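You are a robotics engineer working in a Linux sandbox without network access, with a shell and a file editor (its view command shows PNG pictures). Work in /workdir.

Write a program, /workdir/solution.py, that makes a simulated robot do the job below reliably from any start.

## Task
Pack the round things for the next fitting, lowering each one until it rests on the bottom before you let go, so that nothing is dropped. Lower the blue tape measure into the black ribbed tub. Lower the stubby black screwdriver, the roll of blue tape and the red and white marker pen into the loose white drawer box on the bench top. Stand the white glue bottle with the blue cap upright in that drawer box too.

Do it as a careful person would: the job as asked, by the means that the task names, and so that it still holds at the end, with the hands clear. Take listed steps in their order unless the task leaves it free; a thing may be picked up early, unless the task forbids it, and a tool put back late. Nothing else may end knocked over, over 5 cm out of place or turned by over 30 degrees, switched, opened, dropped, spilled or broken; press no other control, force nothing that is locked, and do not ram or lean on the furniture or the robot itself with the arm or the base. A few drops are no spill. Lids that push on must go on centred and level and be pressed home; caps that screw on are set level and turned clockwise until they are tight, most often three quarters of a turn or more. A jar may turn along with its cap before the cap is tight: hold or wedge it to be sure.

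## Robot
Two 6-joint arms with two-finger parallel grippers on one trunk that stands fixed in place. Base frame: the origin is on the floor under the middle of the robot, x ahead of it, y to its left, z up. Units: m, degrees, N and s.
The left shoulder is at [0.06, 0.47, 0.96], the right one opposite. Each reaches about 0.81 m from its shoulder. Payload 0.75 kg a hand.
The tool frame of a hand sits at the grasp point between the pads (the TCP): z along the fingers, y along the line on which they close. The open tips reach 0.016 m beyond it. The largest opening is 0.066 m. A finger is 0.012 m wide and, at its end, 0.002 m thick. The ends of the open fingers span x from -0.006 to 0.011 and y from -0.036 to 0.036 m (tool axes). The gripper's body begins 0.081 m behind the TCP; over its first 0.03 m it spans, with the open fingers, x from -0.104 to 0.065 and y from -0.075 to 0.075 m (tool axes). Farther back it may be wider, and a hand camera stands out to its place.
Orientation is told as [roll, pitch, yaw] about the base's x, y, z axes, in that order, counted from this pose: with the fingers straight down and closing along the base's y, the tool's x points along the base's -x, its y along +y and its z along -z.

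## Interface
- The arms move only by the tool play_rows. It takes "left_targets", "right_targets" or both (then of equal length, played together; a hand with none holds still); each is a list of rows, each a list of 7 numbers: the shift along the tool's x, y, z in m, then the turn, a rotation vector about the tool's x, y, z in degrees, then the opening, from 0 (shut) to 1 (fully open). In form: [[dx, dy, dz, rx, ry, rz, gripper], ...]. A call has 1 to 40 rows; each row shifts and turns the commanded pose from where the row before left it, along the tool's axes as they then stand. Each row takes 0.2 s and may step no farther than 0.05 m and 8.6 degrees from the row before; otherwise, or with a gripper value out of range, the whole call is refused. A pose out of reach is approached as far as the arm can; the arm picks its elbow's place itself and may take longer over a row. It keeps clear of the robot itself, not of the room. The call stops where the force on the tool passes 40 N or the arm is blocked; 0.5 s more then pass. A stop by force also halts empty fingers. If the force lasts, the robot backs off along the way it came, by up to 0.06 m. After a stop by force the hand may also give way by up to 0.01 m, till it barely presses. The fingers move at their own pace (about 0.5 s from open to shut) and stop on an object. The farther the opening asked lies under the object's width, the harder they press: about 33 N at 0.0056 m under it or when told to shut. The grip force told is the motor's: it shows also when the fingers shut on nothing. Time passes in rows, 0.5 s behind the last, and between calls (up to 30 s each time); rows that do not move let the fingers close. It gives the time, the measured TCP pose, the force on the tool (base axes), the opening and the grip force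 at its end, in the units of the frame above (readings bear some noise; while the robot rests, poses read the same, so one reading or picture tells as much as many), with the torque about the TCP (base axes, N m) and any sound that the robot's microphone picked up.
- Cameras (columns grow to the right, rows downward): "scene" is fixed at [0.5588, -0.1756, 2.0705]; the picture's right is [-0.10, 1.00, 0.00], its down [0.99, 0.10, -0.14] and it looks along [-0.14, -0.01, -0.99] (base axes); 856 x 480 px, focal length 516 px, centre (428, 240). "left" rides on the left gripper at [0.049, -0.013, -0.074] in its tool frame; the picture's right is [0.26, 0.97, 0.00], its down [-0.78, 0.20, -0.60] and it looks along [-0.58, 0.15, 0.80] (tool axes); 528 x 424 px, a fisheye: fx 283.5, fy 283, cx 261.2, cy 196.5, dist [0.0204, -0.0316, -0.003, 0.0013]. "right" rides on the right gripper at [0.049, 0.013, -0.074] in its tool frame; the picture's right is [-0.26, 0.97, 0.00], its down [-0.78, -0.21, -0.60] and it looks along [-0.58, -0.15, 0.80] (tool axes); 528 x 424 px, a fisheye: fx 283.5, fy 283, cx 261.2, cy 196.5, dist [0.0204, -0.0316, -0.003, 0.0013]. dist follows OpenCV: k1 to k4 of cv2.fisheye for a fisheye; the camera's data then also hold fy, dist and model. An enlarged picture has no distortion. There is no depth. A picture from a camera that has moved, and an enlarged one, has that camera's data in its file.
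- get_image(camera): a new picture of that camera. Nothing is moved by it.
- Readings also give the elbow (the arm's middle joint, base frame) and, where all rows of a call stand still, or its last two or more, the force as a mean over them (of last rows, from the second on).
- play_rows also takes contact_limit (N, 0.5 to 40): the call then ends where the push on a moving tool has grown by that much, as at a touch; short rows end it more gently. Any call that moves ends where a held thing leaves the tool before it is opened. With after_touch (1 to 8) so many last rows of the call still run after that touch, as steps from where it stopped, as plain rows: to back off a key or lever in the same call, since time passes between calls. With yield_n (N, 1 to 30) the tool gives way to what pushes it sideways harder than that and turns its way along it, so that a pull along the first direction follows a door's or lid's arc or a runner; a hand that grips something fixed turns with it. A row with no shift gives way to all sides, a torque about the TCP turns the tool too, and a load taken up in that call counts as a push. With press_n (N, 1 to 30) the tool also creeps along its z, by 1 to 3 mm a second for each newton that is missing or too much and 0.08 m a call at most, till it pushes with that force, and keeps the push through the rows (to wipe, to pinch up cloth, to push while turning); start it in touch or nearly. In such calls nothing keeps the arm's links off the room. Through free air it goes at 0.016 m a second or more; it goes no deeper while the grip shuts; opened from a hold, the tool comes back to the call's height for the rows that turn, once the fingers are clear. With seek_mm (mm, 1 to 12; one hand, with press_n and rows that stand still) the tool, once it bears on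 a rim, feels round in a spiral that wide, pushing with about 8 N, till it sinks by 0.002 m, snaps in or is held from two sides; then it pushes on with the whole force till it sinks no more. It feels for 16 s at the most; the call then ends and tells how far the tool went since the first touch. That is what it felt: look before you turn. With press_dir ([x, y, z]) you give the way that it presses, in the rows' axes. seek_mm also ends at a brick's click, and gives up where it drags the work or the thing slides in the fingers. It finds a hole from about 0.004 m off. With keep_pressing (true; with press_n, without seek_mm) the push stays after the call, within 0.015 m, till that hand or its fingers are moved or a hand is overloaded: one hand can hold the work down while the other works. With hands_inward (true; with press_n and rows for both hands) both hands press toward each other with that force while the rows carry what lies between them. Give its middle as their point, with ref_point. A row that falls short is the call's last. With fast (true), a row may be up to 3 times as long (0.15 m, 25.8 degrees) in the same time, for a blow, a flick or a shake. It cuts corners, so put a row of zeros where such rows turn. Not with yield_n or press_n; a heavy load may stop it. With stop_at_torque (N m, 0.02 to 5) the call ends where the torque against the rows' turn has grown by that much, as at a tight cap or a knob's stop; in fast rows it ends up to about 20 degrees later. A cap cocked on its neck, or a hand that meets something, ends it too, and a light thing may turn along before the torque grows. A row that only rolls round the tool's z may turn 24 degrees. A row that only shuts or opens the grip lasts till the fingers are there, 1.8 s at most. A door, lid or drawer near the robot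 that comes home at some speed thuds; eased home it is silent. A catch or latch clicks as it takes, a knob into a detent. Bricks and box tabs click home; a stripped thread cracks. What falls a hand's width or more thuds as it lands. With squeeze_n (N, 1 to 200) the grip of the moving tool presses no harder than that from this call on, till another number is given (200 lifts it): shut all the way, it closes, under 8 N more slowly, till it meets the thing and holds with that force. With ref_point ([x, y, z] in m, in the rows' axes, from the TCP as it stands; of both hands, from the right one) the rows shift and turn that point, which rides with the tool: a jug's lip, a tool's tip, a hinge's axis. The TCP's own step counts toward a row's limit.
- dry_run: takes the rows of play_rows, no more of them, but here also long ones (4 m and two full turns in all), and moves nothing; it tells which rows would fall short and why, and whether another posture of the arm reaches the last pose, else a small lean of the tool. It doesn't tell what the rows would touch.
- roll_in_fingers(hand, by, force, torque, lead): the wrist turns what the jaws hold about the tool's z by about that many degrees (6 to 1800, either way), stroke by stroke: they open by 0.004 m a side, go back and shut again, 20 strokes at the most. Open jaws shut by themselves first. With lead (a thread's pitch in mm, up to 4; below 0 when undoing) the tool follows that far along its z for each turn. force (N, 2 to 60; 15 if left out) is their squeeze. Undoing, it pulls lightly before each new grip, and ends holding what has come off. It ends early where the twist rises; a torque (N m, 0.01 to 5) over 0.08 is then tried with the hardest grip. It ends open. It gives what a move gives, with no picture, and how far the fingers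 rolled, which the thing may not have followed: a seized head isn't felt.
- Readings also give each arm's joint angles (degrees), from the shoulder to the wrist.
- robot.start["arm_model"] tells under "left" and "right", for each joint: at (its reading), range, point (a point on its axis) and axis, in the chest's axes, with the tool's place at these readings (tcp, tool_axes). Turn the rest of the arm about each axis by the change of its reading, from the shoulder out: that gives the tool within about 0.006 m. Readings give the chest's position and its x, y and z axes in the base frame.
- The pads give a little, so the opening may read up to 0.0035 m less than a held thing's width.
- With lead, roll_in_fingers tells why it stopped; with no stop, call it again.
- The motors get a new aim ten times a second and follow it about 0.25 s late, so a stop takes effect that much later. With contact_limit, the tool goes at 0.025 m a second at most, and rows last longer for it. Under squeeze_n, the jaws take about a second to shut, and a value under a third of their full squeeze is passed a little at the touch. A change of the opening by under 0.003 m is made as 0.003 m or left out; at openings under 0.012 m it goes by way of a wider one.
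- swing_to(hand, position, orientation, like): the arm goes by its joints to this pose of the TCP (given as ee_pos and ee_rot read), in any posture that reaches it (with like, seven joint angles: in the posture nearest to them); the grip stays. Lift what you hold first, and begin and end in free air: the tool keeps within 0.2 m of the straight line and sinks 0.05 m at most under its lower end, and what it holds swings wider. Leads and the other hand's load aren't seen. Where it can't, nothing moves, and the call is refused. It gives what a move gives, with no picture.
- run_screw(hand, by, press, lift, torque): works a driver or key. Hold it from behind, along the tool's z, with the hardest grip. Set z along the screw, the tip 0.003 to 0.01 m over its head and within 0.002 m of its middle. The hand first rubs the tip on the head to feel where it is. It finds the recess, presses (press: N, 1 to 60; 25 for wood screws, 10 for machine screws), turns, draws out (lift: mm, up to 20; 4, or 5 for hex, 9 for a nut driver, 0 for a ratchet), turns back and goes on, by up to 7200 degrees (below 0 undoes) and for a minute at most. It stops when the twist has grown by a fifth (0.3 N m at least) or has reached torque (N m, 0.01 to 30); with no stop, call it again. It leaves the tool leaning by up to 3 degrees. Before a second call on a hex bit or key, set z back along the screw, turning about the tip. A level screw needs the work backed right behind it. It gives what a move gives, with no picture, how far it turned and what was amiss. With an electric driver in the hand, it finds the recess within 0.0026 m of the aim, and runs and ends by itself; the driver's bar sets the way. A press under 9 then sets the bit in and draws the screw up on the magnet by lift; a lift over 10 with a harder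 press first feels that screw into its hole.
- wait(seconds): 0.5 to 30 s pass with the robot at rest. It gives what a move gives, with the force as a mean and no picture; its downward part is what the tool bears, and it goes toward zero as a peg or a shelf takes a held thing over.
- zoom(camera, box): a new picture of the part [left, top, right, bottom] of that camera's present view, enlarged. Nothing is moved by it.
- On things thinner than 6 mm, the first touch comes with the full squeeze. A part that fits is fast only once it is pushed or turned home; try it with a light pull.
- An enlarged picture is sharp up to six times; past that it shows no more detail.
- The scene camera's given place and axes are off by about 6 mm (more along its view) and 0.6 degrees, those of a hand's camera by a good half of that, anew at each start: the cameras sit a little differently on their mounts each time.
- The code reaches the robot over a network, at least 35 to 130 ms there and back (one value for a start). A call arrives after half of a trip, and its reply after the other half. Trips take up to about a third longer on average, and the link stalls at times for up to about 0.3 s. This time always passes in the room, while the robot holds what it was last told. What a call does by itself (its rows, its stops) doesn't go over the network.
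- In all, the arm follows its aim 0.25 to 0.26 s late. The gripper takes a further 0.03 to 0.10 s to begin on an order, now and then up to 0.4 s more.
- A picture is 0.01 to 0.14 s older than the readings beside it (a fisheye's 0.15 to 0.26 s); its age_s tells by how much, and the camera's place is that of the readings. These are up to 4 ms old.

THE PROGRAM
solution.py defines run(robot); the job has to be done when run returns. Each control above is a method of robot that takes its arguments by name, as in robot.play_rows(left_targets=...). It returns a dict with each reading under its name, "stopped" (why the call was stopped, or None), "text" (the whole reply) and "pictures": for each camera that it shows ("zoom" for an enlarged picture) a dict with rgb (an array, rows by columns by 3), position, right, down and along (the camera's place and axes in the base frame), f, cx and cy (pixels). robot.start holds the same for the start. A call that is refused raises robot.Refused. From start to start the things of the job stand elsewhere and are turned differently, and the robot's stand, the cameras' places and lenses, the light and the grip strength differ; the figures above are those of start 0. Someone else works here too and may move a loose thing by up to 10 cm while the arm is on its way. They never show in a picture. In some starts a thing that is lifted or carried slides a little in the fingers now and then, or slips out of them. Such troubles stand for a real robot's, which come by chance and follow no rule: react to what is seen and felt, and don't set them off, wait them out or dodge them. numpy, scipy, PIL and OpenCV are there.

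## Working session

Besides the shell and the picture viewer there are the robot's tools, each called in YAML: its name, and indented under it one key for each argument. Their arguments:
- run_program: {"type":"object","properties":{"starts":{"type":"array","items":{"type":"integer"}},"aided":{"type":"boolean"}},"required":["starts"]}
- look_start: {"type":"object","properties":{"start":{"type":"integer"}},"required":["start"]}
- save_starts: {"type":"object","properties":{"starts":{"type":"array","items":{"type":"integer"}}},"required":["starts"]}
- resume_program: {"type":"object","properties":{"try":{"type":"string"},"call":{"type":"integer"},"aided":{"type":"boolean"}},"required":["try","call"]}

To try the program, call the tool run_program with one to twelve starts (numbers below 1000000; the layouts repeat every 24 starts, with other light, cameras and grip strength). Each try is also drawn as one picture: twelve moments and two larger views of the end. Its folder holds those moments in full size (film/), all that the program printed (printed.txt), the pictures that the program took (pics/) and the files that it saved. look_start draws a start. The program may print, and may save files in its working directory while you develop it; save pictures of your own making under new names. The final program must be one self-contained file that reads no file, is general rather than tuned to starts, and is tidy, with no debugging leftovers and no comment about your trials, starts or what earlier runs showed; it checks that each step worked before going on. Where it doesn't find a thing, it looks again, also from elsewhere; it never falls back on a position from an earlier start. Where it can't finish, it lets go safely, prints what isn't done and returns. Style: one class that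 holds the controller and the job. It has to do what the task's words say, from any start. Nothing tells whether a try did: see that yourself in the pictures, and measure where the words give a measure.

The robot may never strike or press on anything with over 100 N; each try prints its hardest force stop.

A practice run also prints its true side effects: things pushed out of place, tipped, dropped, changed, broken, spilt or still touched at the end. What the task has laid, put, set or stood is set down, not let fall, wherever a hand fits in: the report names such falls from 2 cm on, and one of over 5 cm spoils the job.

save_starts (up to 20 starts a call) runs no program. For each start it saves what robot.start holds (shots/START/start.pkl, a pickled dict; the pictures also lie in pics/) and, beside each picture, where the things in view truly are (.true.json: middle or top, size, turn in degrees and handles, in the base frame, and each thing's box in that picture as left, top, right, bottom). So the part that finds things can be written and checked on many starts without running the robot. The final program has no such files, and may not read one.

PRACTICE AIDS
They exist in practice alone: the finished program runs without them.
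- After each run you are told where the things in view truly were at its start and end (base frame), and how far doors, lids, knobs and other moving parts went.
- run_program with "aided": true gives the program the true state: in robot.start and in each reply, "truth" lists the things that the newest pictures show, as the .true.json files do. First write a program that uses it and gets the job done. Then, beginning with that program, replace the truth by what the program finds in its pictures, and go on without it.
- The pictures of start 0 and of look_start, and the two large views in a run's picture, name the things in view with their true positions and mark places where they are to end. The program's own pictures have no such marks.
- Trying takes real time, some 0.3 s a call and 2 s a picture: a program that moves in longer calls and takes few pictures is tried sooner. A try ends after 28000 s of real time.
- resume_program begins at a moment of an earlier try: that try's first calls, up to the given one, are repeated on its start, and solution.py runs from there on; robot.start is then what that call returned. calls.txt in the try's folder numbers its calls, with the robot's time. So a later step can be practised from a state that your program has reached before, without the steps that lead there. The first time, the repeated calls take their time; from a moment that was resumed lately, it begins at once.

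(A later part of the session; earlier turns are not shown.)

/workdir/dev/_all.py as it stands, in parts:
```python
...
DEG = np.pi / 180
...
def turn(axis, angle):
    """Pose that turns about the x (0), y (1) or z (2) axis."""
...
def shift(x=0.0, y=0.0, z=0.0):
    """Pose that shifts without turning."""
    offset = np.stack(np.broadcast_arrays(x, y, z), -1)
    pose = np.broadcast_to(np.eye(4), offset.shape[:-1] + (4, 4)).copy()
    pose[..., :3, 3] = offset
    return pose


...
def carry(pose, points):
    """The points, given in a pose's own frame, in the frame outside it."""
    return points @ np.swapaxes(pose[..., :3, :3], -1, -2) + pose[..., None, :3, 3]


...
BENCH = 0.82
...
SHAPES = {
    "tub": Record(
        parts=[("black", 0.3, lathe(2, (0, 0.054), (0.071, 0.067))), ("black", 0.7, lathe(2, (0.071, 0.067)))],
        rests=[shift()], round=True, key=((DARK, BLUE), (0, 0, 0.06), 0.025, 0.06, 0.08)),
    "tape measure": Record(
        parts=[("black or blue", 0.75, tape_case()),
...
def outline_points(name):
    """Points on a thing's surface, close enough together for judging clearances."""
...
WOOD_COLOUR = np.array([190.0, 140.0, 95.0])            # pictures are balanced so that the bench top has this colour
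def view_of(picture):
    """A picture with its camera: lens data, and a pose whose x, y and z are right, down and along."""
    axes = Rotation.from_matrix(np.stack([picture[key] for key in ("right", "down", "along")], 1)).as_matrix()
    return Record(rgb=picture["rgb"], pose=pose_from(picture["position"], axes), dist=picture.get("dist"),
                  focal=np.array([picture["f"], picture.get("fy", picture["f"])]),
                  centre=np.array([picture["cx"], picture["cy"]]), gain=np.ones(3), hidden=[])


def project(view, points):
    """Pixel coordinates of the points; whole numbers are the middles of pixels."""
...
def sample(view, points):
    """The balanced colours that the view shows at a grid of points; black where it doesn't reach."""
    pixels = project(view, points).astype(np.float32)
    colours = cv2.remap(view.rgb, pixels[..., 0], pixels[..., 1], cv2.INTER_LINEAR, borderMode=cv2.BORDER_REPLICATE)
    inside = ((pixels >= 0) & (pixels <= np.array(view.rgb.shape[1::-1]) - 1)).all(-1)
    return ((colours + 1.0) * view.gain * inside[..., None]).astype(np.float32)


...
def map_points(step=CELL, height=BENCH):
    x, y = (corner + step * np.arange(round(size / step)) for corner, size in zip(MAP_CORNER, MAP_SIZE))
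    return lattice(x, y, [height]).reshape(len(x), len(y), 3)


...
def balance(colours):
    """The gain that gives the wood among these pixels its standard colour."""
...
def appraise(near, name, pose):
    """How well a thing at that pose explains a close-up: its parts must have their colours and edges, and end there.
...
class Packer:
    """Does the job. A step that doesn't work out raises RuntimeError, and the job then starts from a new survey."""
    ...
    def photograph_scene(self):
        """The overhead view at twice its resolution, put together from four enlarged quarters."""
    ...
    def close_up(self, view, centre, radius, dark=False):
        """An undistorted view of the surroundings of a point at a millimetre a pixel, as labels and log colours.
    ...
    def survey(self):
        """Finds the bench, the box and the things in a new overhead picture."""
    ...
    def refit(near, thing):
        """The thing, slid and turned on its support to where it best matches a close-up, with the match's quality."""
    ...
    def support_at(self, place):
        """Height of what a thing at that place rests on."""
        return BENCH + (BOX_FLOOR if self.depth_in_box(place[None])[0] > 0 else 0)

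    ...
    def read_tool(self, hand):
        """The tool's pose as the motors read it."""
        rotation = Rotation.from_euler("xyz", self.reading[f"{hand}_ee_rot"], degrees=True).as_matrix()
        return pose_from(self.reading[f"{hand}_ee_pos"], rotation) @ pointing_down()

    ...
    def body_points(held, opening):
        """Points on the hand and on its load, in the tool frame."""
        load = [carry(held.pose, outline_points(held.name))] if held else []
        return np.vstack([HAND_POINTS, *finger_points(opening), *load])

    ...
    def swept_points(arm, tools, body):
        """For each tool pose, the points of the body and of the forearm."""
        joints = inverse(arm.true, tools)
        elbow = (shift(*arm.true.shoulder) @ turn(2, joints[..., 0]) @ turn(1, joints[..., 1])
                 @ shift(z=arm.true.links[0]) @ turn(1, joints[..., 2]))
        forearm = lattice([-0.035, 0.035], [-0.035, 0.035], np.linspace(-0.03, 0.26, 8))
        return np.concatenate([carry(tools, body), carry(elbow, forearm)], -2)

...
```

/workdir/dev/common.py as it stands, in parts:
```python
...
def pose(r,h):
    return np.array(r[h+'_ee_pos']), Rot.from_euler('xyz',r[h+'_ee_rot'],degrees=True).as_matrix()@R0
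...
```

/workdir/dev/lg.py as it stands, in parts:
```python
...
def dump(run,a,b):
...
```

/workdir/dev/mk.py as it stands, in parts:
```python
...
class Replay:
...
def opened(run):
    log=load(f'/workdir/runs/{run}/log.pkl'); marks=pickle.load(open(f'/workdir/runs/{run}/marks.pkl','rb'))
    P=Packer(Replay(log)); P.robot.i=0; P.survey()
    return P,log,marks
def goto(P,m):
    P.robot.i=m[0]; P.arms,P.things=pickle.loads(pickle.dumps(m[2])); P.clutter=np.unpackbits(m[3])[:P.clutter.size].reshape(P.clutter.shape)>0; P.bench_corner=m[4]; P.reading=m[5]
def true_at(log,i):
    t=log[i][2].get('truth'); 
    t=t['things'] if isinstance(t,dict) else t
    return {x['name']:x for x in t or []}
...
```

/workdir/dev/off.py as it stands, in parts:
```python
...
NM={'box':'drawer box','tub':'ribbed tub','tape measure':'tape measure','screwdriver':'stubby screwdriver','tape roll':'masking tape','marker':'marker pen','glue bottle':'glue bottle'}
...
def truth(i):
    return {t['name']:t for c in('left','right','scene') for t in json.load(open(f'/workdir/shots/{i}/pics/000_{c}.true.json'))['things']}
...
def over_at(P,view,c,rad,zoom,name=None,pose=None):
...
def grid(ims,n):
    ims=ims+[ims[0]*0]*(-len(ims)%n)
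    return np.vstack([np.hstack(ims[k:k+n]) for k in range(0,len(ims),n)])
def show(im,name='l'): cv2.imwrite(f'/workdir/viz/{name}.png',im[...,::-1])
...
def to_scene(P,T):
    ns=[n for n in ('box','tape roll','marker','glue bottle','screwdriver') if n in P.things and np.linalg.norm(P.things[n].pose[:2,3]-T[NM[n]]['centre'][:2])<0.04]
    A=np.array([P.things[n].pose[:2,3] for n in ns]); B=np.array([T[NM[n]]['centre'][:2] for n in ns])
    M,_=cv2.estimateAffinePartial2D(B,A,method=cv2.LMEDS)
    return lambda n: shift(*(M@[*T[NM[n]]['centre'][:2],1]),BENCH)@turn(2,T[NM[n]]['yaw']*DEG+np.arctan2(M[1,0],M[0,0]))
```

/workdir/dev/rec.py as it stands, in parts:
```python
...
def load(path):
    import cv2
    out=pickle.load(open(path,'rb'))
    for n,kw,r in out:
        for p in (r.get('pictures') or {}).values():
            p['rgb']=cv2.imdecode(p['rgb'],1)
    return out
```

```bash
cd /workdir/dev; cat > ds.py <<'E'
from mk import *
def survey_at(run,idx):
    P,log,marks=opened(run)
    m=[m for m in marks if m[1]=='survey'][idx]
    goto(P,m); P.survey()
    return P,log,m
def to_scene2(P,T):
    return to_scene(P,T)
if __name__=='__main__':
    ims=[]
    for run,idx,name in [('014_start43',0,'tape measure'),('014_start43',1,'tape measure'),('014_start25',0,'tape measure'),('014_start44',5,'glue bottle'),('014_start1027',6,'glue bottle'),('014_start43',6,'glue bottle')]:
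        P,log,m=survey_at(run,idx)
        T={}
        for i in range(m[0]+4):
            if log[i][2].get('truth'): T.update(true_at(log,i))
        ts=to_scene(P,T); pose=ts(name)
        sup=P.support_at(pose[:3,3]); pose=shift(z=sup-BENCH)@pose@SHAPES[name].rests[0]
        c=carry(pose,outline_points(name)).mean(0)
        near=P.close_up(P.scene,c,0.12,name=='tape measure')
        th=P.refit(near,Record(name=name,pose=pose,way=0,support=sup))
        print(run,idx,'true score',appraise(near,name,pose).score,'refit',th.quality,pose[:3,3],[(round(t.quality,2),t.way,t.pose[:3,3].round(3).tolist()) for t in P.candidates if t.name==name])
        ims+=over_at(P,P.scene,c,0.09,2,name,th.pose)
    show(grid(ims,4))
E
python ds.py
```

```text
014_start43 0 true score 0.619937533853892 refit 0.6918643017063444 [ 0.323 -0.244  0.82 ] [(np.float64(0.22), 0, [0.368, 0.515, 0.82]), (np.float64(0.2), 0, [0.402, 0.509, 0.82]), (np.float64(0.38), 0, [0.347, 0.245, 0.82]), (np.float64(0.38), 0, [0.348, 0.243, 0.82]), (np.float64(0.34), 0, [0.387, 0.298, 0.82]), (np.float64(0.25), 0, [0.349, 0.281, 0.82]), (np.float64(0.39), 0, [0.408, 0.29, 0.82]), (np.float64(0.38), 0, [0.408, 0.288, 0.82]), (np.float64(0.3), 0, [0.341, 0.235, 0.82]), (np.float64(0.37), 0, [0.357, 0.235, 0.82]), (np.float64(0.28), 0, [0.414, 0.287, 0.82]), (np.float64(0.32), 0, [0.415, 0.272, 0.82])]
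014_start43 1 true score 0.6125256983085051 refit 0.7144395177517566 [ 0.323 -0.244  0.82 ] [(np.float64(0.39), 0, [0.348, 0.243, 0.82]), (np.float64(0.39), 0, [0.347, 0.244, 0.82]), (np.float64(0.3), 0, [0.344, 0.27, 0.82]), (np.float64(0.35), 0, [0.386, 0.298, 0.82]), (np.float64(0.38), 0, [0.409, 0.281, 0.82]), (np.float64(0.37), 0, [0.411, 0.281, 0.82]), (np.float64(0.72), 0, [0.319, -0.245, 0.82]), (np.float64(0.72), 0, [0.319, -0.245, 0.82]), (np.float64(0.27), 0, [0.375, 0.226, 0.82]), (np.float64(0.3), 0, [0.368, 0.229, 0.82])]
014_start25 0 true score 0.5002614781301432 refit 0.603879328149173 [ 0.417 -0.326  0.82 ] [(np.float64(0.18), 0, [0.595, -0.634, 0.82]), (np.float64(0.33), 0, [0.32, 0.305, 0.82]), (np.float64(0.31), 0, [0.317, 0.308, 0.82]), (np.float64(0.38), 0, [0.337, 0.376, 0.82]), (np.float64(0.39), 0, [0.345, 0.377, 0.82]), (np.float64(0.39), 0, [0.339, 0.299, 0.82]), (np.float64(0.29), 0, [0.32, 0.305, 0.82])]
014_start44 5 true score 0.2991725879111382 refit 0.3128377492678305 [0.493 0.068 0.828] [(np.float64(0.22), 0, [0.542, 0.2, 0.828]), (np.float64(0.35), 1, [0.434, 0.291, 0.856]), (np.float64(0.34), 1, [0.625, 0.075, 0.856]), (np.float64(0.18), 0, [0.624, 0.217, 0.828]), (np.float64(0.31), 1, [0.675, 0.094, 0.856]), (np.float64(0.3), 1, [0.657, 0.086, 0.856]), (np.float64(0.21), 0, [0.584, 0.18, 0.828]), (np.float64(0.32), 1, [0.742, 0.187, 0.856]), (np.float64(0.33), 1, [0.733, 0.167, 0.856]), (np.float64(0.19), 0, [0.572, 0.267, 0.828]), (np.float64(0.3), 1, [0.452, 0.32, 0.856]), (np.float64(0.32), 1, [0.442, 0.303, 0.856]), (np.float64(0.21), 0, [0.537, 0.225, 0.828]), (np.float64(0.31), 1, [0.455, 0.14, 0.856]), (np.float64(0.31), 1, [0.444, 0.159, 0.856]), (np.float64(0.31), 0, [0.494, 0.068, 0.828])]
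014_start1027 6 true score 0.2638102508574218 refit 0.326103187133416 [0.53  0.021 0.828] [(np.float64(0.25), 0, [0.655, 0.118, 0.828]), (np.float64(0.34), 1, [0.702, 0.231, 0.856]), (np.float64(0.37), 1, [0.683, 0.238, 0.856]), (np.float64(0.22), 0, [0.611, 0.146, 0.828]), (np.float64(0.34), 1, [0.737, 0.191, 0.856]), (np.float64(0.34), 1, [0.468, 0.154, 0.856]), (np.float64(0.28), 1, [0.753, -0.001, 0.856]), (np.float64(0.27), 1, [0.763, 0.018, 0.856]), (np.float64(0.2), 0, [0.576, 0.111, 0.828]), (np.float64(0.28), 1, [0.469, 0.011, 0.856]), (np.float64(0.29), 1, [0.608, 0.252, 0.856]), (np.float64(0.28), 1, [0.608, -0.08, 0.856]), (np.float64(0.24), 1, [0.47, 0.162, 0.856])]
014_start43 6 true score 0.5680747053418034 refit 0.5714888397431108 [0.549 0.023 0.828] [(np.float64(0.57), 0, [0.548, 0.023, 0.828]), (np.float64(0.42), 1, [0.594, -0.077, 0.856]), (np.float64(0.41), 1, [0.578, -0.086, 0.856]), (np.float64(0.22), 0, [0.666, 0.024, 0.828]), (np.float64(0.41), 1, [0.541, -0.046, 0.856]), (np.float64(0.41), 1, [0.798, 0.08, 0.856]), (np.float64(0.27), 0, [0.69, 0.057, 0.828]), (np.float64(0.43), 1, [0.721, 0.222, 0.856]), (np.float64(0.43), 1, [0.738, 0.211, 0.856]), (np.float64(0.24), 0, [0.633, 0.019, 0.828]), (np.float64(0.36), 1, [0.73, -0.048, 0.856]), (np.float64(0.39), 1, [0.748, -0.035, 0.856]), (np.float64(0.28), 1, [0.497, 0.175, 0.856]), (np.float64(0.28), 1, [0.783, 0.157, 0.856]), (np.float64(0.29), 1, [0.605, 0.251, 0.856]), (np.float64(0.27), 1, [0.498, -0.008, 0.856])]
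```

View /workdir/viz/l.png

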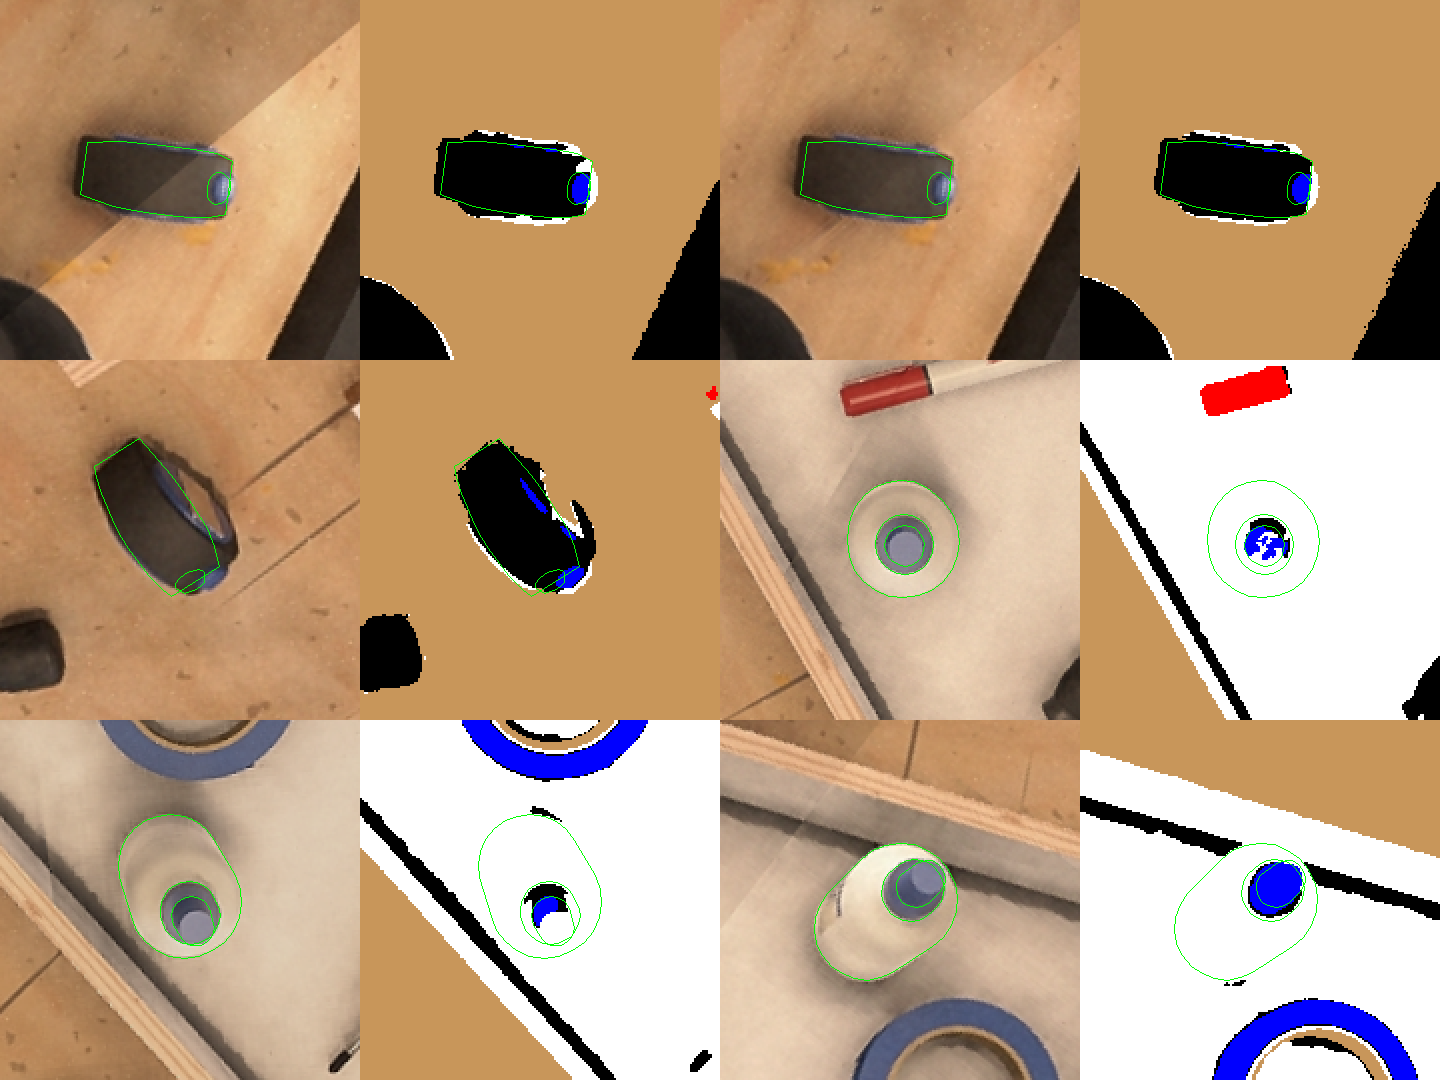

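```bash
cd /workdir/dev; cat tp.py; cat tv.py; cat rec.py; ls /workdir/runs | tr '\n' ' '; ls /workdir/shots | wc -l; du -sh /workdir/runs; df -h /workdir | tail -1
```

```text
from off import *
def state(i):
    f=f'/workdir/dev/cache/st{i}.pkl'
    if os.path.exists(f):
        P=Packer(Record(start=pickle.load(open(f'/workdir/shots/{i}/start.pkl','rb')))); P.arms,P.things,P.clutter,P.bench_corner=pickle.load(open(f,'rb'))
    else:
        P,_=calibrated(i); pickle.dump((P.arms,P.things,P.clutter,P.bench_corner),open(f,'wb'))
    return P
def lean(t): return np.arccos(-t[2,2])/DEG
def sim(P,verbose=True):
    s=''; t=time.time(); ok=True
    for name in JOB:
        for k in range(3):
            try: p=P.plan(name)
            except RuntimeError as e: s+=f'| {name[:6]} FAIL'; ok=False; break
            ter=P.terrain(without=name); g=p.pick.grip; tool=p.pose@np.linalg.inv(g.pose)
            gp=clearance(ter,P.swept_points(p.arm,p.pick.tool,P.body_points(None,p.pick.opening))); gl=clearance(ter,P.swept_points(p.arm,tool,P.body_points(g,P.let_go_opening(g))))
            s+=f"|{name[:6:5] if k==0 else '>'} {p.arm.hand[0]} l{lean(p.pick.tool):.0f} g{gp*1e3:.0f},{gl*1e3:.0f} e{inverse(p.arm.true,p.pick.tool)[2]/DEG:.0f},{inverse(p.arm.true,tool)[2]/DEG:.0f} "
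            P.things[name]=Record(name=name,pose=p.pose,way=0,support=p.pose[2,3]-SHAPES[name].rests[0][2,3])
            if p.destination!='bench': break
            P.relays[name]+=1
    return ok,s+f'{time.time()-t:.0f}s'
if __name__=='__main__':
  for i in (list(map(int,sys.argv[1:])) or range(24)):
    print(f'{i:2d}',sim(state(i))[1],flush=True)
from off import *
for i in (list(map(int,sys.argv[1:])) or range(24)):
    P,log=packer(i); T=truth(i); t=time.time(); P.survey(); t=time.time()-t
    s=f'{i:2d} {t:.0f}s'
    A=np.array([P.things[n].pose[:2,3] for n in NM if n in P.things]); B=np.array([T[NM[n]]['centre'][:2] for n in NM if n in P.things])
    M,_=cv2.estimateAffinePartial2D(A,B,method=cv2.LMEDS)
    for n in NM:
        if n not in P.things: s+=f'| {n[:6]} ---- '; continue
        th=P.things[n]; e=(M@[*th.pose[:2,3],1]-T[NM[n]]['centre'][:2])*1e3
        dy=(heading(th.pose)/DEG-T[NM[n]]['yaw']+90)%180-90
        other=max([c.quality for c in P.candidates if c.name==n and (c.way!=th.way or np.linalg.norm((c.pose-th.pose)[:3,3])>0.02)],default=0)
        s+=f"|{e[0]:2.0f},{e[1]:2.0f}"+(f",{dy:2.0f}" if n in('marker','screwdriver','tape measure') else '')+f" q{th.quality*100:.0f}{'L' if getattr(th,'way',0) else ''}/{other*100:2.0f} "
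    print(s.replace('-0',' 0'))
import pickle, time, traceback
class Rec:
    """dev only: proxy that logs calls and replies"""
    def __init__(s, robot):
        s._r=robot; s.start=robot.start; s.Refused=robot.Refused; s.log=[('start',{},robot.start)]
    def __getattr__(s,n):
        f=getattr(s._r,n)
        def g(**kw):
            r=f(**kw); s.log.append((n,kw,r)); return r
        return g
    def save(s):
        import cv2
        out=[]
        for n,kw,r in s.log:
            r=dict(r)
            if r.get('pictures'):
                r['pictures']={c:{**p,'rgb':cv2.imencode('.png',p['rgb'])[1]} for c,p in r['pictures'].items()}
            out.append((n,kw,r))
        pickle.dump(out,open('log.pkl','wb'))
def load(path):
    import cv2
    out=pickle.load(open(path,'rb'))
    for n,kw,r in out:
        for p in (r.get('pictures') or {}).values():
            p['rgb']=cv2.imdecode(p['rgb'],1)
    return out
003_start0 004_start0 004_start10 004_start9 005_start8 006_start0 006_start1 007_start10 007_start11 007_start12 007_start13 007_start2 007_start3 007_start4 007_start5 007_start6 007_start7 007_start8 007_start9 008_start14 008_start15 008_start16 008_start17 008_start18 008_start19 008_start20 008_start21 008_start22 008_start23 009_start0 010_start0 010_start3 010_start7 011_start0 012_start1 012_start2 012_start3 012_start4 012_start5 012_start6 012_start7 012_start8 013_start10 013_start11 013_start12 013_start13 013_start14 013_start15 013_start16 013_start17 013_start18 013_start9 014_start1027 014_start2028 014_start24 014_start25 014_start30 014_start43 014_start44 014_start45 014_start46 014_start47 40
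4.0G	/workdir/runs
/dev/vda        252G  5.6G   76G   7% /
```

save_starts:
  starts: [100,101,102,103,104,105,106,107,108,109,110,111,112,113,114,115,116,117,118,119]

```text
shots/100: start.pkl, pics/000_scene.true.json, pics/000_right.true.json, pics/000_left.true.json
shots/101: start.pkl, pics/000_scene.true.json, pics/000_right.true.json, pics/000_left.true.json
shots/102: start.pkl, pics/000_scene.true.json, pics/000_right.true.json, pics/000_left.true.json
shots/103: start.pkl, pics/000_scene.true.json, pics/000_right.true.json, pics/000_left.true.json
shots/104: start.pkl, pics/000_scene.true.json, pics/000_right.true.json, pics/000_left.true.json
shots/105: start.pkl, pics/000_scene.true.json, pics/000_right.true.json, pics/000_left.true.json
shots/106: start.pkl, pics/000_scene.true.json, pics/000_right.true.json, pics/000_left.true.json
shots/107: start.pkl, pics/000_scene.true.json, pics/000_right.true.json, pics/000_left.true.json
shots/108: start.pkl, pics/000_scene.true.json, pics/000_right.true.json, pics/000_left.true.json
shots/109: start.pkl, pics/000_scene.true.json, pics/000_right.true.json, pics/000_left.true.json
shots/110: start.pkl, pics/000_scene.true.json, pics/000_right.true.json, pics/000_left.true.json
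shots/111: start.pkl, pics/000_scene.true.json, pics/000_right.true.json, pics/000_left.true.json
shots/112: start.pkl, pics/000_scene.true.json, pics/000_right.true.json, pics/000_left.true.json
shots/113: start.pkl, pics/000_scene.true.json, pics/000_right.true.json, pics/000_left.true.json
shots/114: start.pkl, pics/000_scene.true.json, pics/000_right.true.json, pics/000_left.true.json
shots/115: start.pkl, pics/000_scene.true.json, pics/000_right.true.json, pics/000_left.true.json
shots/116: start.pkl, pics/000_scene.true.json, pics/000_right.true.json, pics/000_left.true.json
shots/117: start.pkl, pics/000_scene.true.json, pics/000_right.true.json, pics/000_left.true.json
shots/118: start.pkl, pics/000_scene.true.json, pics/000_right.true.json, pics/000_left.true.json
shots/119: start.pkl, pics/000_scene.true.json, pics/000_right.true.json, pics/000_left.true.json
```

save_starts:
  starts: [120,121,122,123,124,125,126,127,128,129,130,131,132,133,134,135,136,137,138,139]

```text
shots/120: start.pkl, pics/000_scene.true.json, pics/000_right.true.json, pics/000_left.true.json
shots/121: start.pkl, pics/000_scene.true.json, pics/000_right.true.json, pics/000_left.true.json
shots/122: start.pkl, pics/000_scene.true.json, pics/000_right.true.json, pics/000_left.true.json
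shots/123: start.pkl, pics/000_scene.true.json, pics/000_right.true.json, pics/000_left.true.json
shots/124: start.pkl, pics/000_scene.true.json, pics/000_right.true.json, pics/000_left.true.json
shots/125: start.pkl, pics/000_scene.true.json, pics/000_right.true.json, pics/000_left.true.json
shots/126: start.pkl, pics/000_scene.true.json, pics/000_right.true.json, pics/000_left.true.json
shots/127: start.pkl, pics/000_scene.true.json, pics/000_right.true.json, pics/000_left.true.json
shots/128: start.pkl, pics/000_scene.true.json, pics/000_right.true.json, pics/000_left.true.json
shots/129: start.pkl, pics/000_scene.true.json, pics/000_right.true.json, pics/000_left.true.json
shots/130: start.pkl, pics/000_scene.true.json, pics/000_right.true.json, pics/000_left.true.json
shots/131: start.pkl, pics/000_scene.true.json, pics/000_right.true.json, pics/000_left.true.json
shots/132: start.pkl, pics/000_scene.true.json, pics/000_right.true.json, pics/000_left.true.json
shots/133: start.pkl, pics/000_scene.true.json, pics/000_right.true.json, pics/000_left.true.json
shots/134: start.pkl, pics/000_scene.true.json, pics/000_right.true.json, pics/000_left.true.json
shots/135: start.pkl, pics/000_scene.true.json, pics/000_right.true.json, pics/000_left.true.json
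shots/136: start.pkl, pics/000_scene.true.json, pics/000_right.true.json, pics/000_left.true.json
shots/137: start.pkl, pics/000_scene.true.json, pics/000_right.true.json, pics/000_left.true.json
shots/138: start.pkl, pics/000_scene.true.json, pics/000_right.true.json, pics/000_left.true.json
shots/139: start.pkl, pics/000_scene.true.json, pics/000_right.true.json, pics/000_left.true.json
```

save_starts:
  starts: [140,141,142,143,144,145,146,147,148,149,150,151,152,153,154,155,156,157,158,159]

```text
shots/140: start.pkl, pics/000_scene.true.json, pics/000_right.true.json, pics/000_left.true.json
shots/141: start.pkl, pics/000_scene.true.json, pics/000_right.true.json, pics/000_left.true.json
shots/142: start.pkl, pics/000_scene.true.json, pics/000_right.true.json, pics/000_left.true.json
shots/143: start.pkl, pics/000_scene.true.json, pics/000_right.true.json, pics/000_left.true.json
shots/144: start.pkl, pics/000_scene.true.json, pics/000_right.true.json, pics/000_left.true.json
shots/145: start.pkl, pics/000_scene.true.json, pics/000_right.true.json, pics/000_left.true.json
shots/146: start.pkl, pics/000_scene.true.json, pics/000_right.true.json, pics/000_left.true.json
shots/147: start.pkl, pics/000_scene.true.json, pics/000_right.true.json, pics/000_left.true.json
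shots/148: start.pkl, pics/000_scene.true.json, pics/000_right.true.json, pics/000_left.true.json
shots/149: start.pkl, pics/000_scene.true.json, pics/000_right.true.json, pics/000_left.true.json
shots/150: start.pkl, pics/000_scene.true.json, pics/000_right.true.json, pics/000_left.true.json
shots/151: start.pkl, pics/000_scene.true.json, pics/000_right.true.json, pics/000_left.true.json
shots/152: start.pkl, pics/000_scene.true.json, pics/000_right.true.json, pics/000_left.true.json
shots/153: start.pkl, pics/000_scene.true.json, pics/000_right.true.json, pics/000_left.true.json
shots/154: start.pkl, pics/000_scene.true.json, pics/000_right.true.json, pics/000_left.true.json
shots/155: start.pkl, pics/000_scene.true.json, pics/000_right.true.json, pics/000_left.true.json
shots/156: start.pkl, pics/000_scene.true.json, pics/000_right.true.json, pics/000_left.true.json
shots/157: start.pkl, pics/000_scene.true.json, pics/000_right.true.json, pics/000_left.true.json
shots/158: start.pkl, pics/000_scene.true.json, pics/000_right.true.json, pics/000_left.true.json
shots/159: start.pkl, pics/000_scene.true.json, pics/000_right.true.json, pics/000_left.true.json
```

save_starts:
  starts: [160,161,162,163,164,165,166,167,168,169,170,171,172,173,174,175,176,177,178,179]

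```text
shots/160: start.pkl, pics/000_scene.true.json, pics/000_right.true.json, pics/000_left.true.json
shots/161: start.pkl, pics/000_scene.true.json, pics/000_right.true.json, pics/000_left.true.json
shots/162: start.pkl, pics/000_scene.true.json, pics/000_right.true.json, pics/000_left.true.json
shots/163: start.pkl, pics/000_scene.true.json, pics/000_right.true.json, pics/000_left.true.json
shots/164: start.pkl, pics/000_scene.true.json, pics/000_right.true.json, pics/000_left.true.json
shots/165: start.pkl, pics/000_scene.true.json, pics/000_right.true.json, pics/000_left.true.json
shots/166: start.pkl, pics/000_scene.true.json, pics/000_right.true.json, pics/000_left.true.json
shots/167: start.pkl, pics/000_scene.true.json, pics/000_right.true.json, pics/000_left.true.json
shots/168: start.pkl, pics/000_scene.true.json, pics/000_right.true.json, pics/000_left.true.json
shots/169: start.pkl, pics/000_scene.true.json, pics/000_right.true.json, pics/000_left.true.json
shots/170: start.pkl, pics/000_scene.true.json, pics/000_right.true.json, pics/000_left.true.json
shots/171: start.pkl, pics/000_scene.true.json, pics/000_right.true.json, pics/000_left.true.json
shots/172: start.pkl, pics/000_scene.true.json, pics/000_right.true.json, pics/000_left.true.json
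shots/173: start.pkl, pics/000_scene.true.json, pics/000_right.true.json, pics/000_left.true.json
shots/174: start.pkl, pics/000_scene.true.json, pics/000_right.true.json, pics/000_left.true.json
shots/175: start.pkl, pics/000_scene.true.json, pics/000_right.true.json, pics/000_left.true.json
shots/176: start.pkl, pics/000_scene.true.json, pics/000_right.true.json, pics/000_left.true.json
shots/177: start.pkl, pics/000_scene.true.json, pics/000_right.true.json, pics/000_left.true.json
shots/178: start.pkl, pics/000_scene.true.json, pics/000_right.true.json, pics/000_left.true.json
shots/179: start.pkl, pics/000_scene.true.json, pics/000_right.true.json, pics/000_left.true.json
```

save_starts:
  starts: [180,181,182,183,184,185,186,187,188,189,190,191,192,193,194,195,196,197,198,199]

```text
shots/180: start.pkl, pics/000_scene.true.json, pics/000_right.true.json, pics/000_left.true.json
shots/181: start.pkl, pics/000_scene.true.json, pics/000_right.true.json, pics/000_left.true.json
shots/182: start.pkl, pics/000_scene.true.json, pics/000_right.true.json, pics/000_left.true.json
shots/183: start.pkl, pics/000_scene.true.json, pics/000_right.true.json, pics/000_left.true.json
shots/184: start.pkl, pics/000_scene.true.json, pics/000_right.true.json, pics/000_left.true.json
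shots/185: start.pkl, pics/000_scene.true.json, pics/000_right.true.json, pics/000_left.true.json
shots/186: start.pkl, pics/000_scene.true.json, pics/000_right.true.json, pics/000_left.true.json
shots/187: start.pkl, pics/000_scene.true.json, pics/000_right.true.json, pics/000_left.true.json
shots/188: start.pkl, pics/000_scene.true.json, pics/000_right.true.json, pics/000_left.true.json
shots/189: start.pkl, pics/000_scene.true.json, pics/000_right.true.json, pics/000_left.true.json
shots/190: start.pkl, pics/000_scene.true.json, pics/000_right.true.json, pics/000_left.true.json
shots/191: start.pkl, pics/000_scene.true.json, pics/000_right.true.json, pics/000_left.true.json
shots/192: start.pkl, pics/000_scene.true.json, pics/000_right.true.json, pics/000_left.true.json
shots/193: start.pkl, pics/000_scene.true.json, pics/000_right.true.json, pics/000_left.true.json
shots/194: start.pkl, pics/000_scene.true.json, pics/000_right.true.json, pics/000_left.true.json
shots/195: start.pkl, pics/000_scene.true.json, pics/000_right.true.json, pics/000_left.true.json
shots/196: start.pkl, pics/000_scene.true.json, pics/000_right.true.json, pics/000_left.true.json
shots/197: start.pkl, pics/000_scene.true.json, pics/000_right.true.json, pics/000_left.true.json
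shots/198: start.pkl, pics/000_scene.true.json, pics/000_right.true.json, pics/000_left.true.json
shots/199: start.pkl, pics/000_scene.true.json, pics/000_right.true.json, pics/000_left.true.json
```

```bash
cd /workdir/dev; cat > tv2.py <<'E'
from off import *
from multiprocessing import Pool
cv2.setNumThreads(1)
def lowres(i):
    st=pickle.load(open(f'/workdir/shots/{i}/start.pkl','rb')); P=Packer(Record(start=st))
    def ph():
        v=view_of(st['pictures']['scene']); v.gain=balance(sample(v,map_points(0.005)[20:120])); return v
    P.photograph_scene=ph
    return P
def arm_mask(P):
    """pixels hidden by arms"""
    m=np.zeros(P.scene.rgb.shape[:2],np.uint8)
    for arm in P.arms.values():
        t=P.read_tool(arm.hand); pts=P.swept_points(arm,t[None],P.body_points(None,0.066))[0]
        for u in project(P.scene,pts): cv2.circle(m,(int(u[0]),int(u[1])),8,1,-1)
    return m
def one(i):
    P=lowres(i); T=truth(i); t=time.time()
    try: P.survey()
    except RuntimeError as e: return i,str(e)
    if 'box' not in P.things: return i,'no box'
    m=arm_mask(P); out={'t':time.time()-t,'box':P.things['box'].quality}
    for n in SHAPES:
        if NM[n] not in T: continue
        c=np.array(T[NM[n]]['centre']); pose=shift(c[0],c[1],BENCH)@turn(2,T[NM[n]]['yaw']*DEG)@SHAPES[n].rests[0]
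        u=project(P.scene,carry(pose,outline_points(n))).astype(int); hid=m[u[:,1].clip(0,479),u[:,0].clip(0,855)].mean()
        near=lambda th: th.way==0 and np.linalg.norm(th.pose[:2,3]-c[:2])<0.04
        good=max([th.quality for th in P.candidates if th.name==n and near(th)],default=0)
        bad=max([th.quality for th in P.candidates if th.name==n and not near(th)],default=0)
        res='ok' if n in P.things and near(P.things[n]) else 'WRONG' if n in P.things else 'miss'
        out[n]=(res,good,bad,hid,pose)
    return i,out
if __name__=='__main__':
    ids=list(map(int,sys.argv[1:])) or range(100,200)
    R=dict(Pool(2).map(one,ids)); pickle.dump(R,open('cache/tv2.pkl','wb'))
    for i,o in R.items():
        if isinstance(o,str): print(i,o)
    R={i:o for i,o in R.items() if not isinstance(o,str)}
    print('time',np.mean([o['t'] for o in R.values()]),'box',np.sort([o['box'] for o in R.values()])[:5].round(2))
    for n in SHAPES:
        vis=[(i,*o[n]) for i,o in R.items() if n in o and o[n][3]<0.05]
        print(n,len(vis),'good pct',np.percentile([v[2] for v in vis],[0,5,50]).round(2),'bad pct',np.percentile([o[n][2] for o in R.values() if n in o],[50,95,100]).round(2),
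          'fails',[(v[0],v[1],round(float(v[2]),2)) for v in vis if v[1]!='ok'],'wrong while hidden',[i for i,o in R.items() if n in o and o[n][3]>=0.05 and o[n][0]=='WRONG'])
E
time python tv2.py
```

```text
time 3.9626652336120607 box [0.36 0.51 0.57 0.57 0.58]
tub 51 good pct [0.56 0.66 0.71] bad pct [0.   0.45 0.52] fails [] wrong while hidden []
tape measure 96 good pct [0.   0.   0.67] bad pct [0.32 0.4  0.43] fails [(122, 'miss', 0.0), (127, 'miss', 0.0), (139, 'miss', 0.0), (146, 'miss', 0.0), (150, 'miss', 0.0), (163, 'miss', 0.0), (169, 'miss', 0.0), (170, 'miss', 0.0), (179, 'miss', 0.0), (191, 'miss', 0.5), (193, 'miss', 0.0), (194, 'miss', 0.0)] wrong while hidden []
screwdriver 79 good pct [0.   0.57 0.69] bad pct [0.49 0.53 0.65] fails [(179, 'miss', 0.0)] wrong while hidden [100, 106, 107, 148, 172]
tape roll 70 good pct [0.55 0.77 0.85] bad pct [0. 0. 0.] fails [] wrong while hidden []
marker 77 good pct [0.69 0.74 0.83] bad pct [0.27 0.49 0.5 ] fails [] wrong while hidden []
glue bottle 96 good pct [0.34 0.59 0.65] bad pct [0.43 0.62 0.67] fails [(143, 'WRONG', 0.67), (179, 'miss', 0.34), (192, 'WRONG', 0.65)] wrong while hidden []
real	3m26.303s
user	6m28.325s
sys	0m3.774s
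```

```bash
cd /workdir/dev; cat > v2.py <<'E'
from tv2 import *
R=pickle.load(open('cache/tv2.pkl','rb')); ims=[]
for a in sys.argv[1:]:
    i,n,kind=a.split(':'); i=int(i); n=[k for k in SHAPES if k.replace(' ','').startswith(n)][0]
    P=lowres(i); P.survey(); pose=R[i][n][4]
    c=[t for t in P.candidates if t.name==n and ((t.way==0 and np.linalg.norm((t.pose-pose)[:2,3])<0.04)==(kind=='g'))]
    if c: th=max(c,key=lambda t:t.quality); pose=th.pose; print(a,round(th.quality,2),th.way,pose[:3,3].round(3))
    o=over_at(P,P.scene,carry(pose,outline_points(n)).mean(0),0.11,1,n,pose)
    cv2.putText(o[0],a,(2,14),0,0.45,(255,255,0),1); ims+=o
show(grid(ims,6))
E
python v2.py 143:g:b 192:g:b 179:g:g 179:s:g 179:tapem:g 191:tapem:g 100:s:b 106:s:b 107:s:b 148:s:b 172:s:b 122:tapem:g
```

```text
143:g:b 0.67 1 [0.382 0.356 0.848]
192:g:b 0.67 1 [0.543 0.336 0.848]
179:g:g 0.34 0 [0.432 0.46  0.82 ]
191:tapem:g 0.5 0 [ 0.466 -0.274  0.82 ]
100:s:b 0.52 0 [0.575 0.458 0.836]
106:s:b 0.53 0 [0.575 0.438 0.836]
107:s:b 0.52 0 [0.625 0.395 0.836]
148:s:b 0.52 0 [0.596 0.445 0.836]
172:s:b 0.53 0 [0.23  0.183 0.836]
```

View /workdir/viz/l.png

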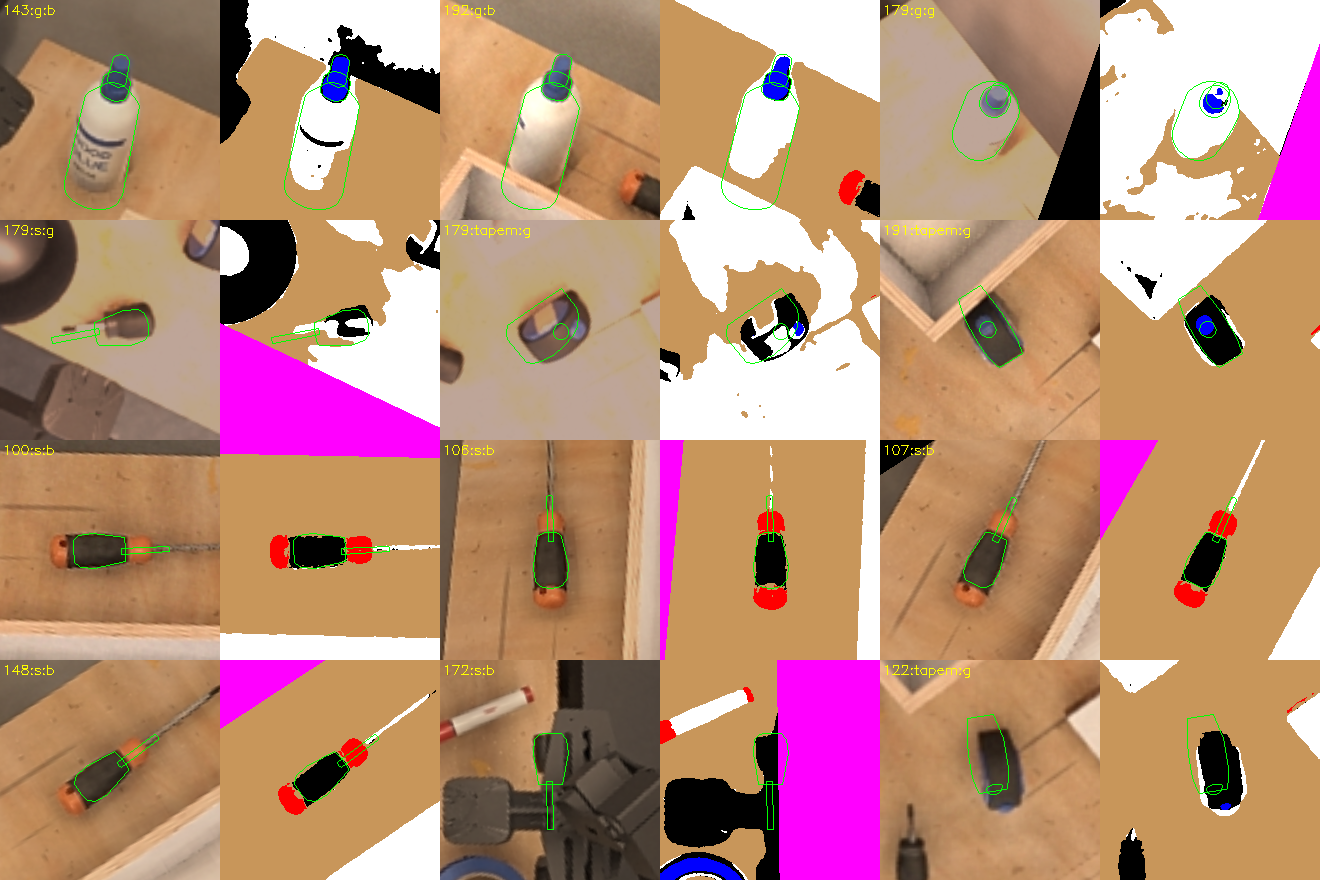

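```bash
cd /workdir/dev; cat > ex.py <<'E'
from off import *
rows=[]
for i in list(range(40))+list(range(100,200)):
    f=f'/workdir/shots/{i}/start.pkl'
    if not os.path.exists(f): continue
    st=pickle.load(open(f,'rb')); v=view_of(st['pictures']['scene'])
    c=sample(v,map_points(0.005)[30:110,60:240])-1; g=balance(c+1)
    r,gr,b=c.reshape(-1,3).T; w=(r>70)&(gr>0.55*r)&(b<0.9*gr)
    rows.append((i,(r[w]>=250).mean(),(gr[w]>=250).mean(),*(WOOD_COLOUR/g)))
rows=np.array(rows); np.set_printoptions(suppress=True,precision=2,linewidth=150)
o=np.argsort(-rows[:,1]); print(rows[o[:12]]); o2=np.argsort(rows[:,3]); print(rows[o2[:4]])
print(np.percentile(rows[:,4]/rows[:,3],[0,5,50,95,100]),np.percentile(rows[:,5]/rows[:,3],[0,5,50,95,100]))
ims=[pickle.load(open(f'/workdir/shots/{int(i)}/start.pkl','rb'))['pictures']['scene']['rgb'][:, 120:760] for i in [*rows[o[:4],0],*rows[o2[:2],0]]]
show(grid(ims,2))
E
python ex.py
```

```text
[[179.     0.86   0.65 253.   195.   143.  ]
 [109.     0.49   0.03 239.   183.   130.  ]
 [ 18.     0.37   0.03 235.   178.   127.  ]
 [168.     0.32   0.   239.   179.   129.  ]
 [112.     0.27   0.   201.   149.   102.  ]
 [111.     0.27   0.   230.   172.   122.  ]
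 [128.     0.26   0.   222.   162.   115.  ]
 [ 23.     0.21   0.   195.   131.    85.  ]
 [124.     0.19   0.   228.   169.   122.  ]
 [163.     0.18   0.   211.   160.   110.  ]
 [134.     0.13   0.   217.   162.   120.  ]
 [113.     0.12   0.   191.   142.    98.  ]]
[[154.   0.   0. 104.  79.  55.]
 [180.   0.   0. 137. 105.  79.]
 [127.   0.   0. 144. 111.  85.]
 [122.   0.   0. 148. 109.  77.]]
[0.67 0.71 0.75 0.79 0.81] [0.44 0.49 0.54 0.59 0.62]
```

View /workdir/viz/l.png

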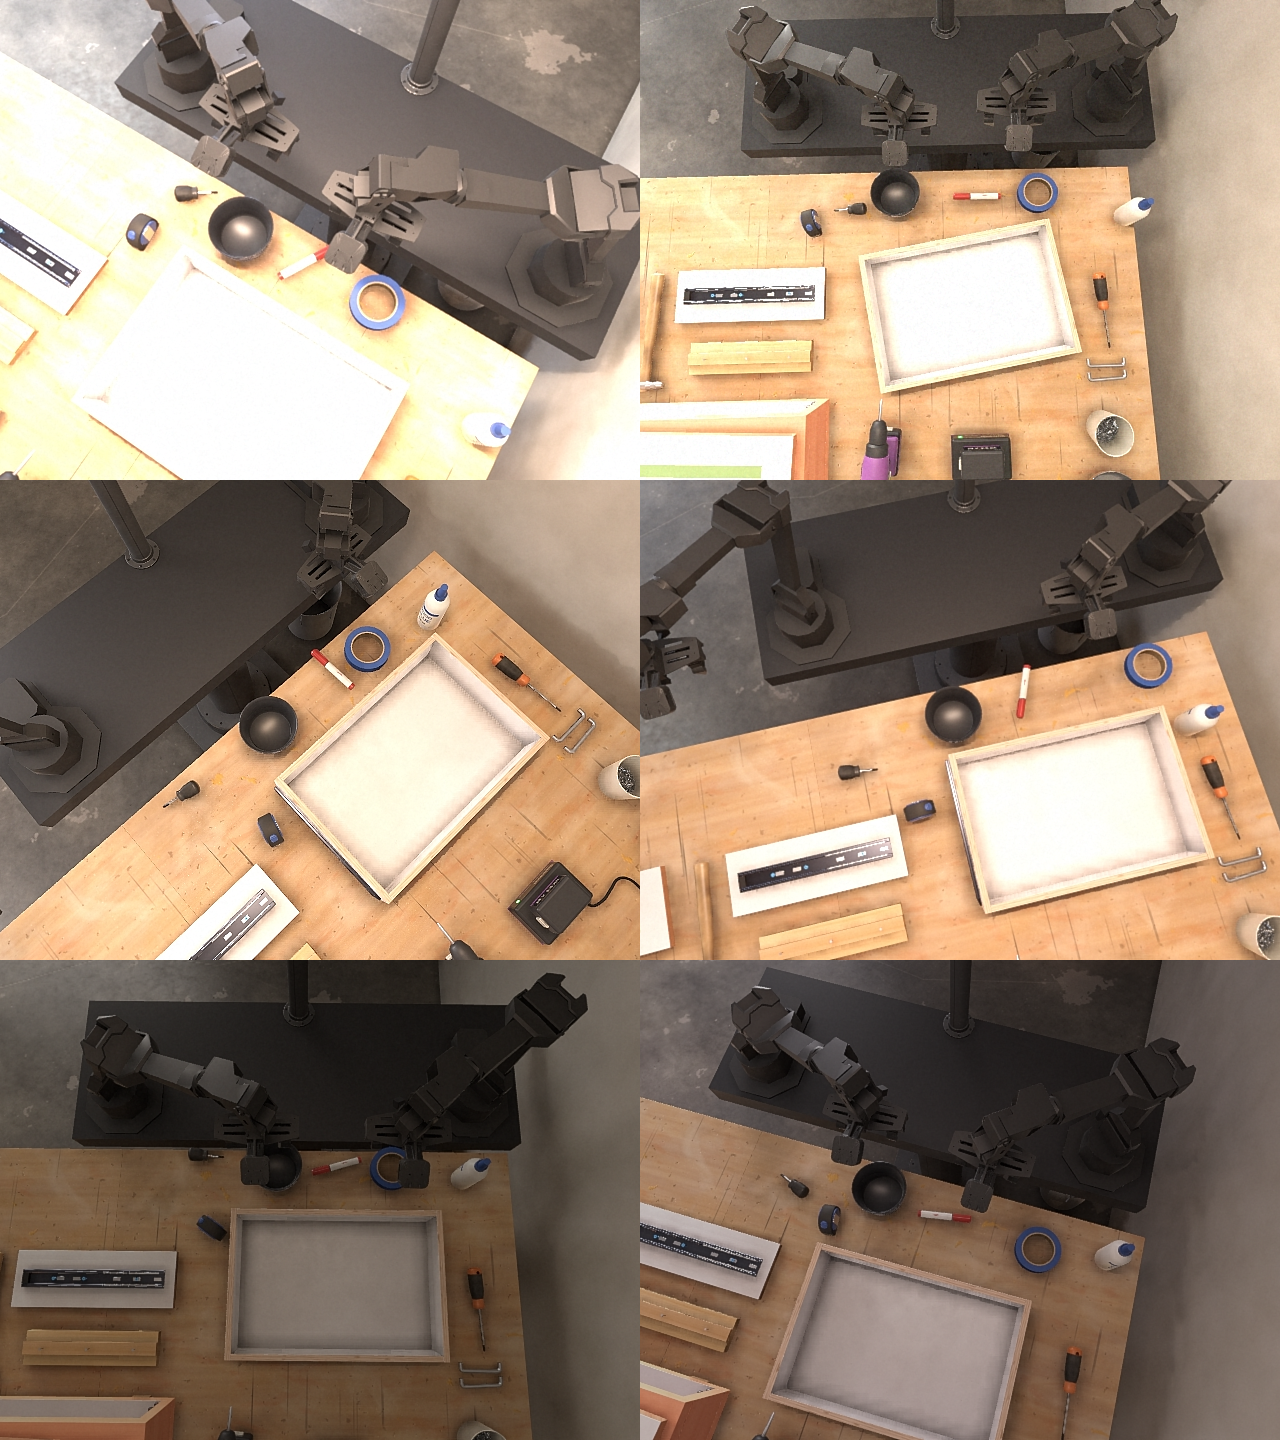

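```bash
cd /workdir/dev; cat > mkset.py <<'E'
"""collect every logged survey: mosaic view, truth, what the program believed before"""
from mk import *
os.makedirs('cache/sv',exist_ok=True)
for d in sorted(glob.glob('/workdir/runs/0[1-9][0-9]_start*')):
    run=os.path.basename(d)
    if not os.path.exists(d+'/marks.pkl') or glob.glob(f'cache/sv/{run}_*'): continue
    log=load(d+'/log.pkl'); marks=pickle.load(open(d+'/marks.pkl','rb'))
    if not log[0][2].get('truth'): continue
    P=Packer(Replay(log)); last=None; k=0
    for m in marks:
        if m[1]!='survey': continue
        T={}
        for i in range(m[0],m[0]+4): T.update(true_at(log,i))
        sig={n:tuple(np.round(t['centre'],2)) for n,t in T.items()}
        if sig==last: continue
        last=sig; P.robot.i=m[0]; v=P.photograph_scene()
        st={**log[0][2]}; 
        pickle.dump(dict(view=v,T=T,arms=m[2][0],things=m[2][1],start=st if k==0 else None,index=m[0]),open(f'cache/sv/{run}_{k}.pkl','wb')); k+=1
    print(run,k,end='; ')
E
python mkset.py; python - <<'E'
import pickle
d=pickle.load(open('/workdir/dev/cache/sv/014_start44_5.pkl','rb')); print(d['T']['glue bottle'],d['T']['stubby screwdriver'], list(d['T']))
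E
```

```text
011_start0 7; 012_start1 6; 012_start2 6; 012_start3 6; 012_start4 6; 012_start5 7; 012_start6 6; 012_start7 7; 012_start8 6; 013_start10 6; 013_start11 6; 013_start12 8; 013_start13 7; 013_start14 7; 013_start15 6; 013_start16 6; 013_start17 6; 013_start18 7; 013_start9 9; 014_start1027 7; 014_start2028 7; 014_start24 8; 014_start25 5; 014_start30 6; 014_start43 6; 014_start44 6; 014_start45 6; 014_start46 7; 014_start47 6; {'name': 'glue bottle', 'centre': [0.5, 0.071, 0.91], 'size': [0.056, 0.056, 0.164], 'yaw': 31.0, 'tilt': 0, 'foot_top_z': [0.828, 0.992]} {'name': 'stubby screwdriver', 'centre': [0.527, -0.063, 0.844], 'size': [0.095, 0.036, 0.033], 'yaw': -162.0, 'tilt': 0, 'foot_top_z': [0.828, 0.861], 'handles': [[0.551, -0.055, 0.844]]} ['tape measure', 'ribbed tub', 'stubby screwdriver', 'drawer box', 'masking tape', 'marker pen', 'glue bottle', 'glue bottle cap']
```

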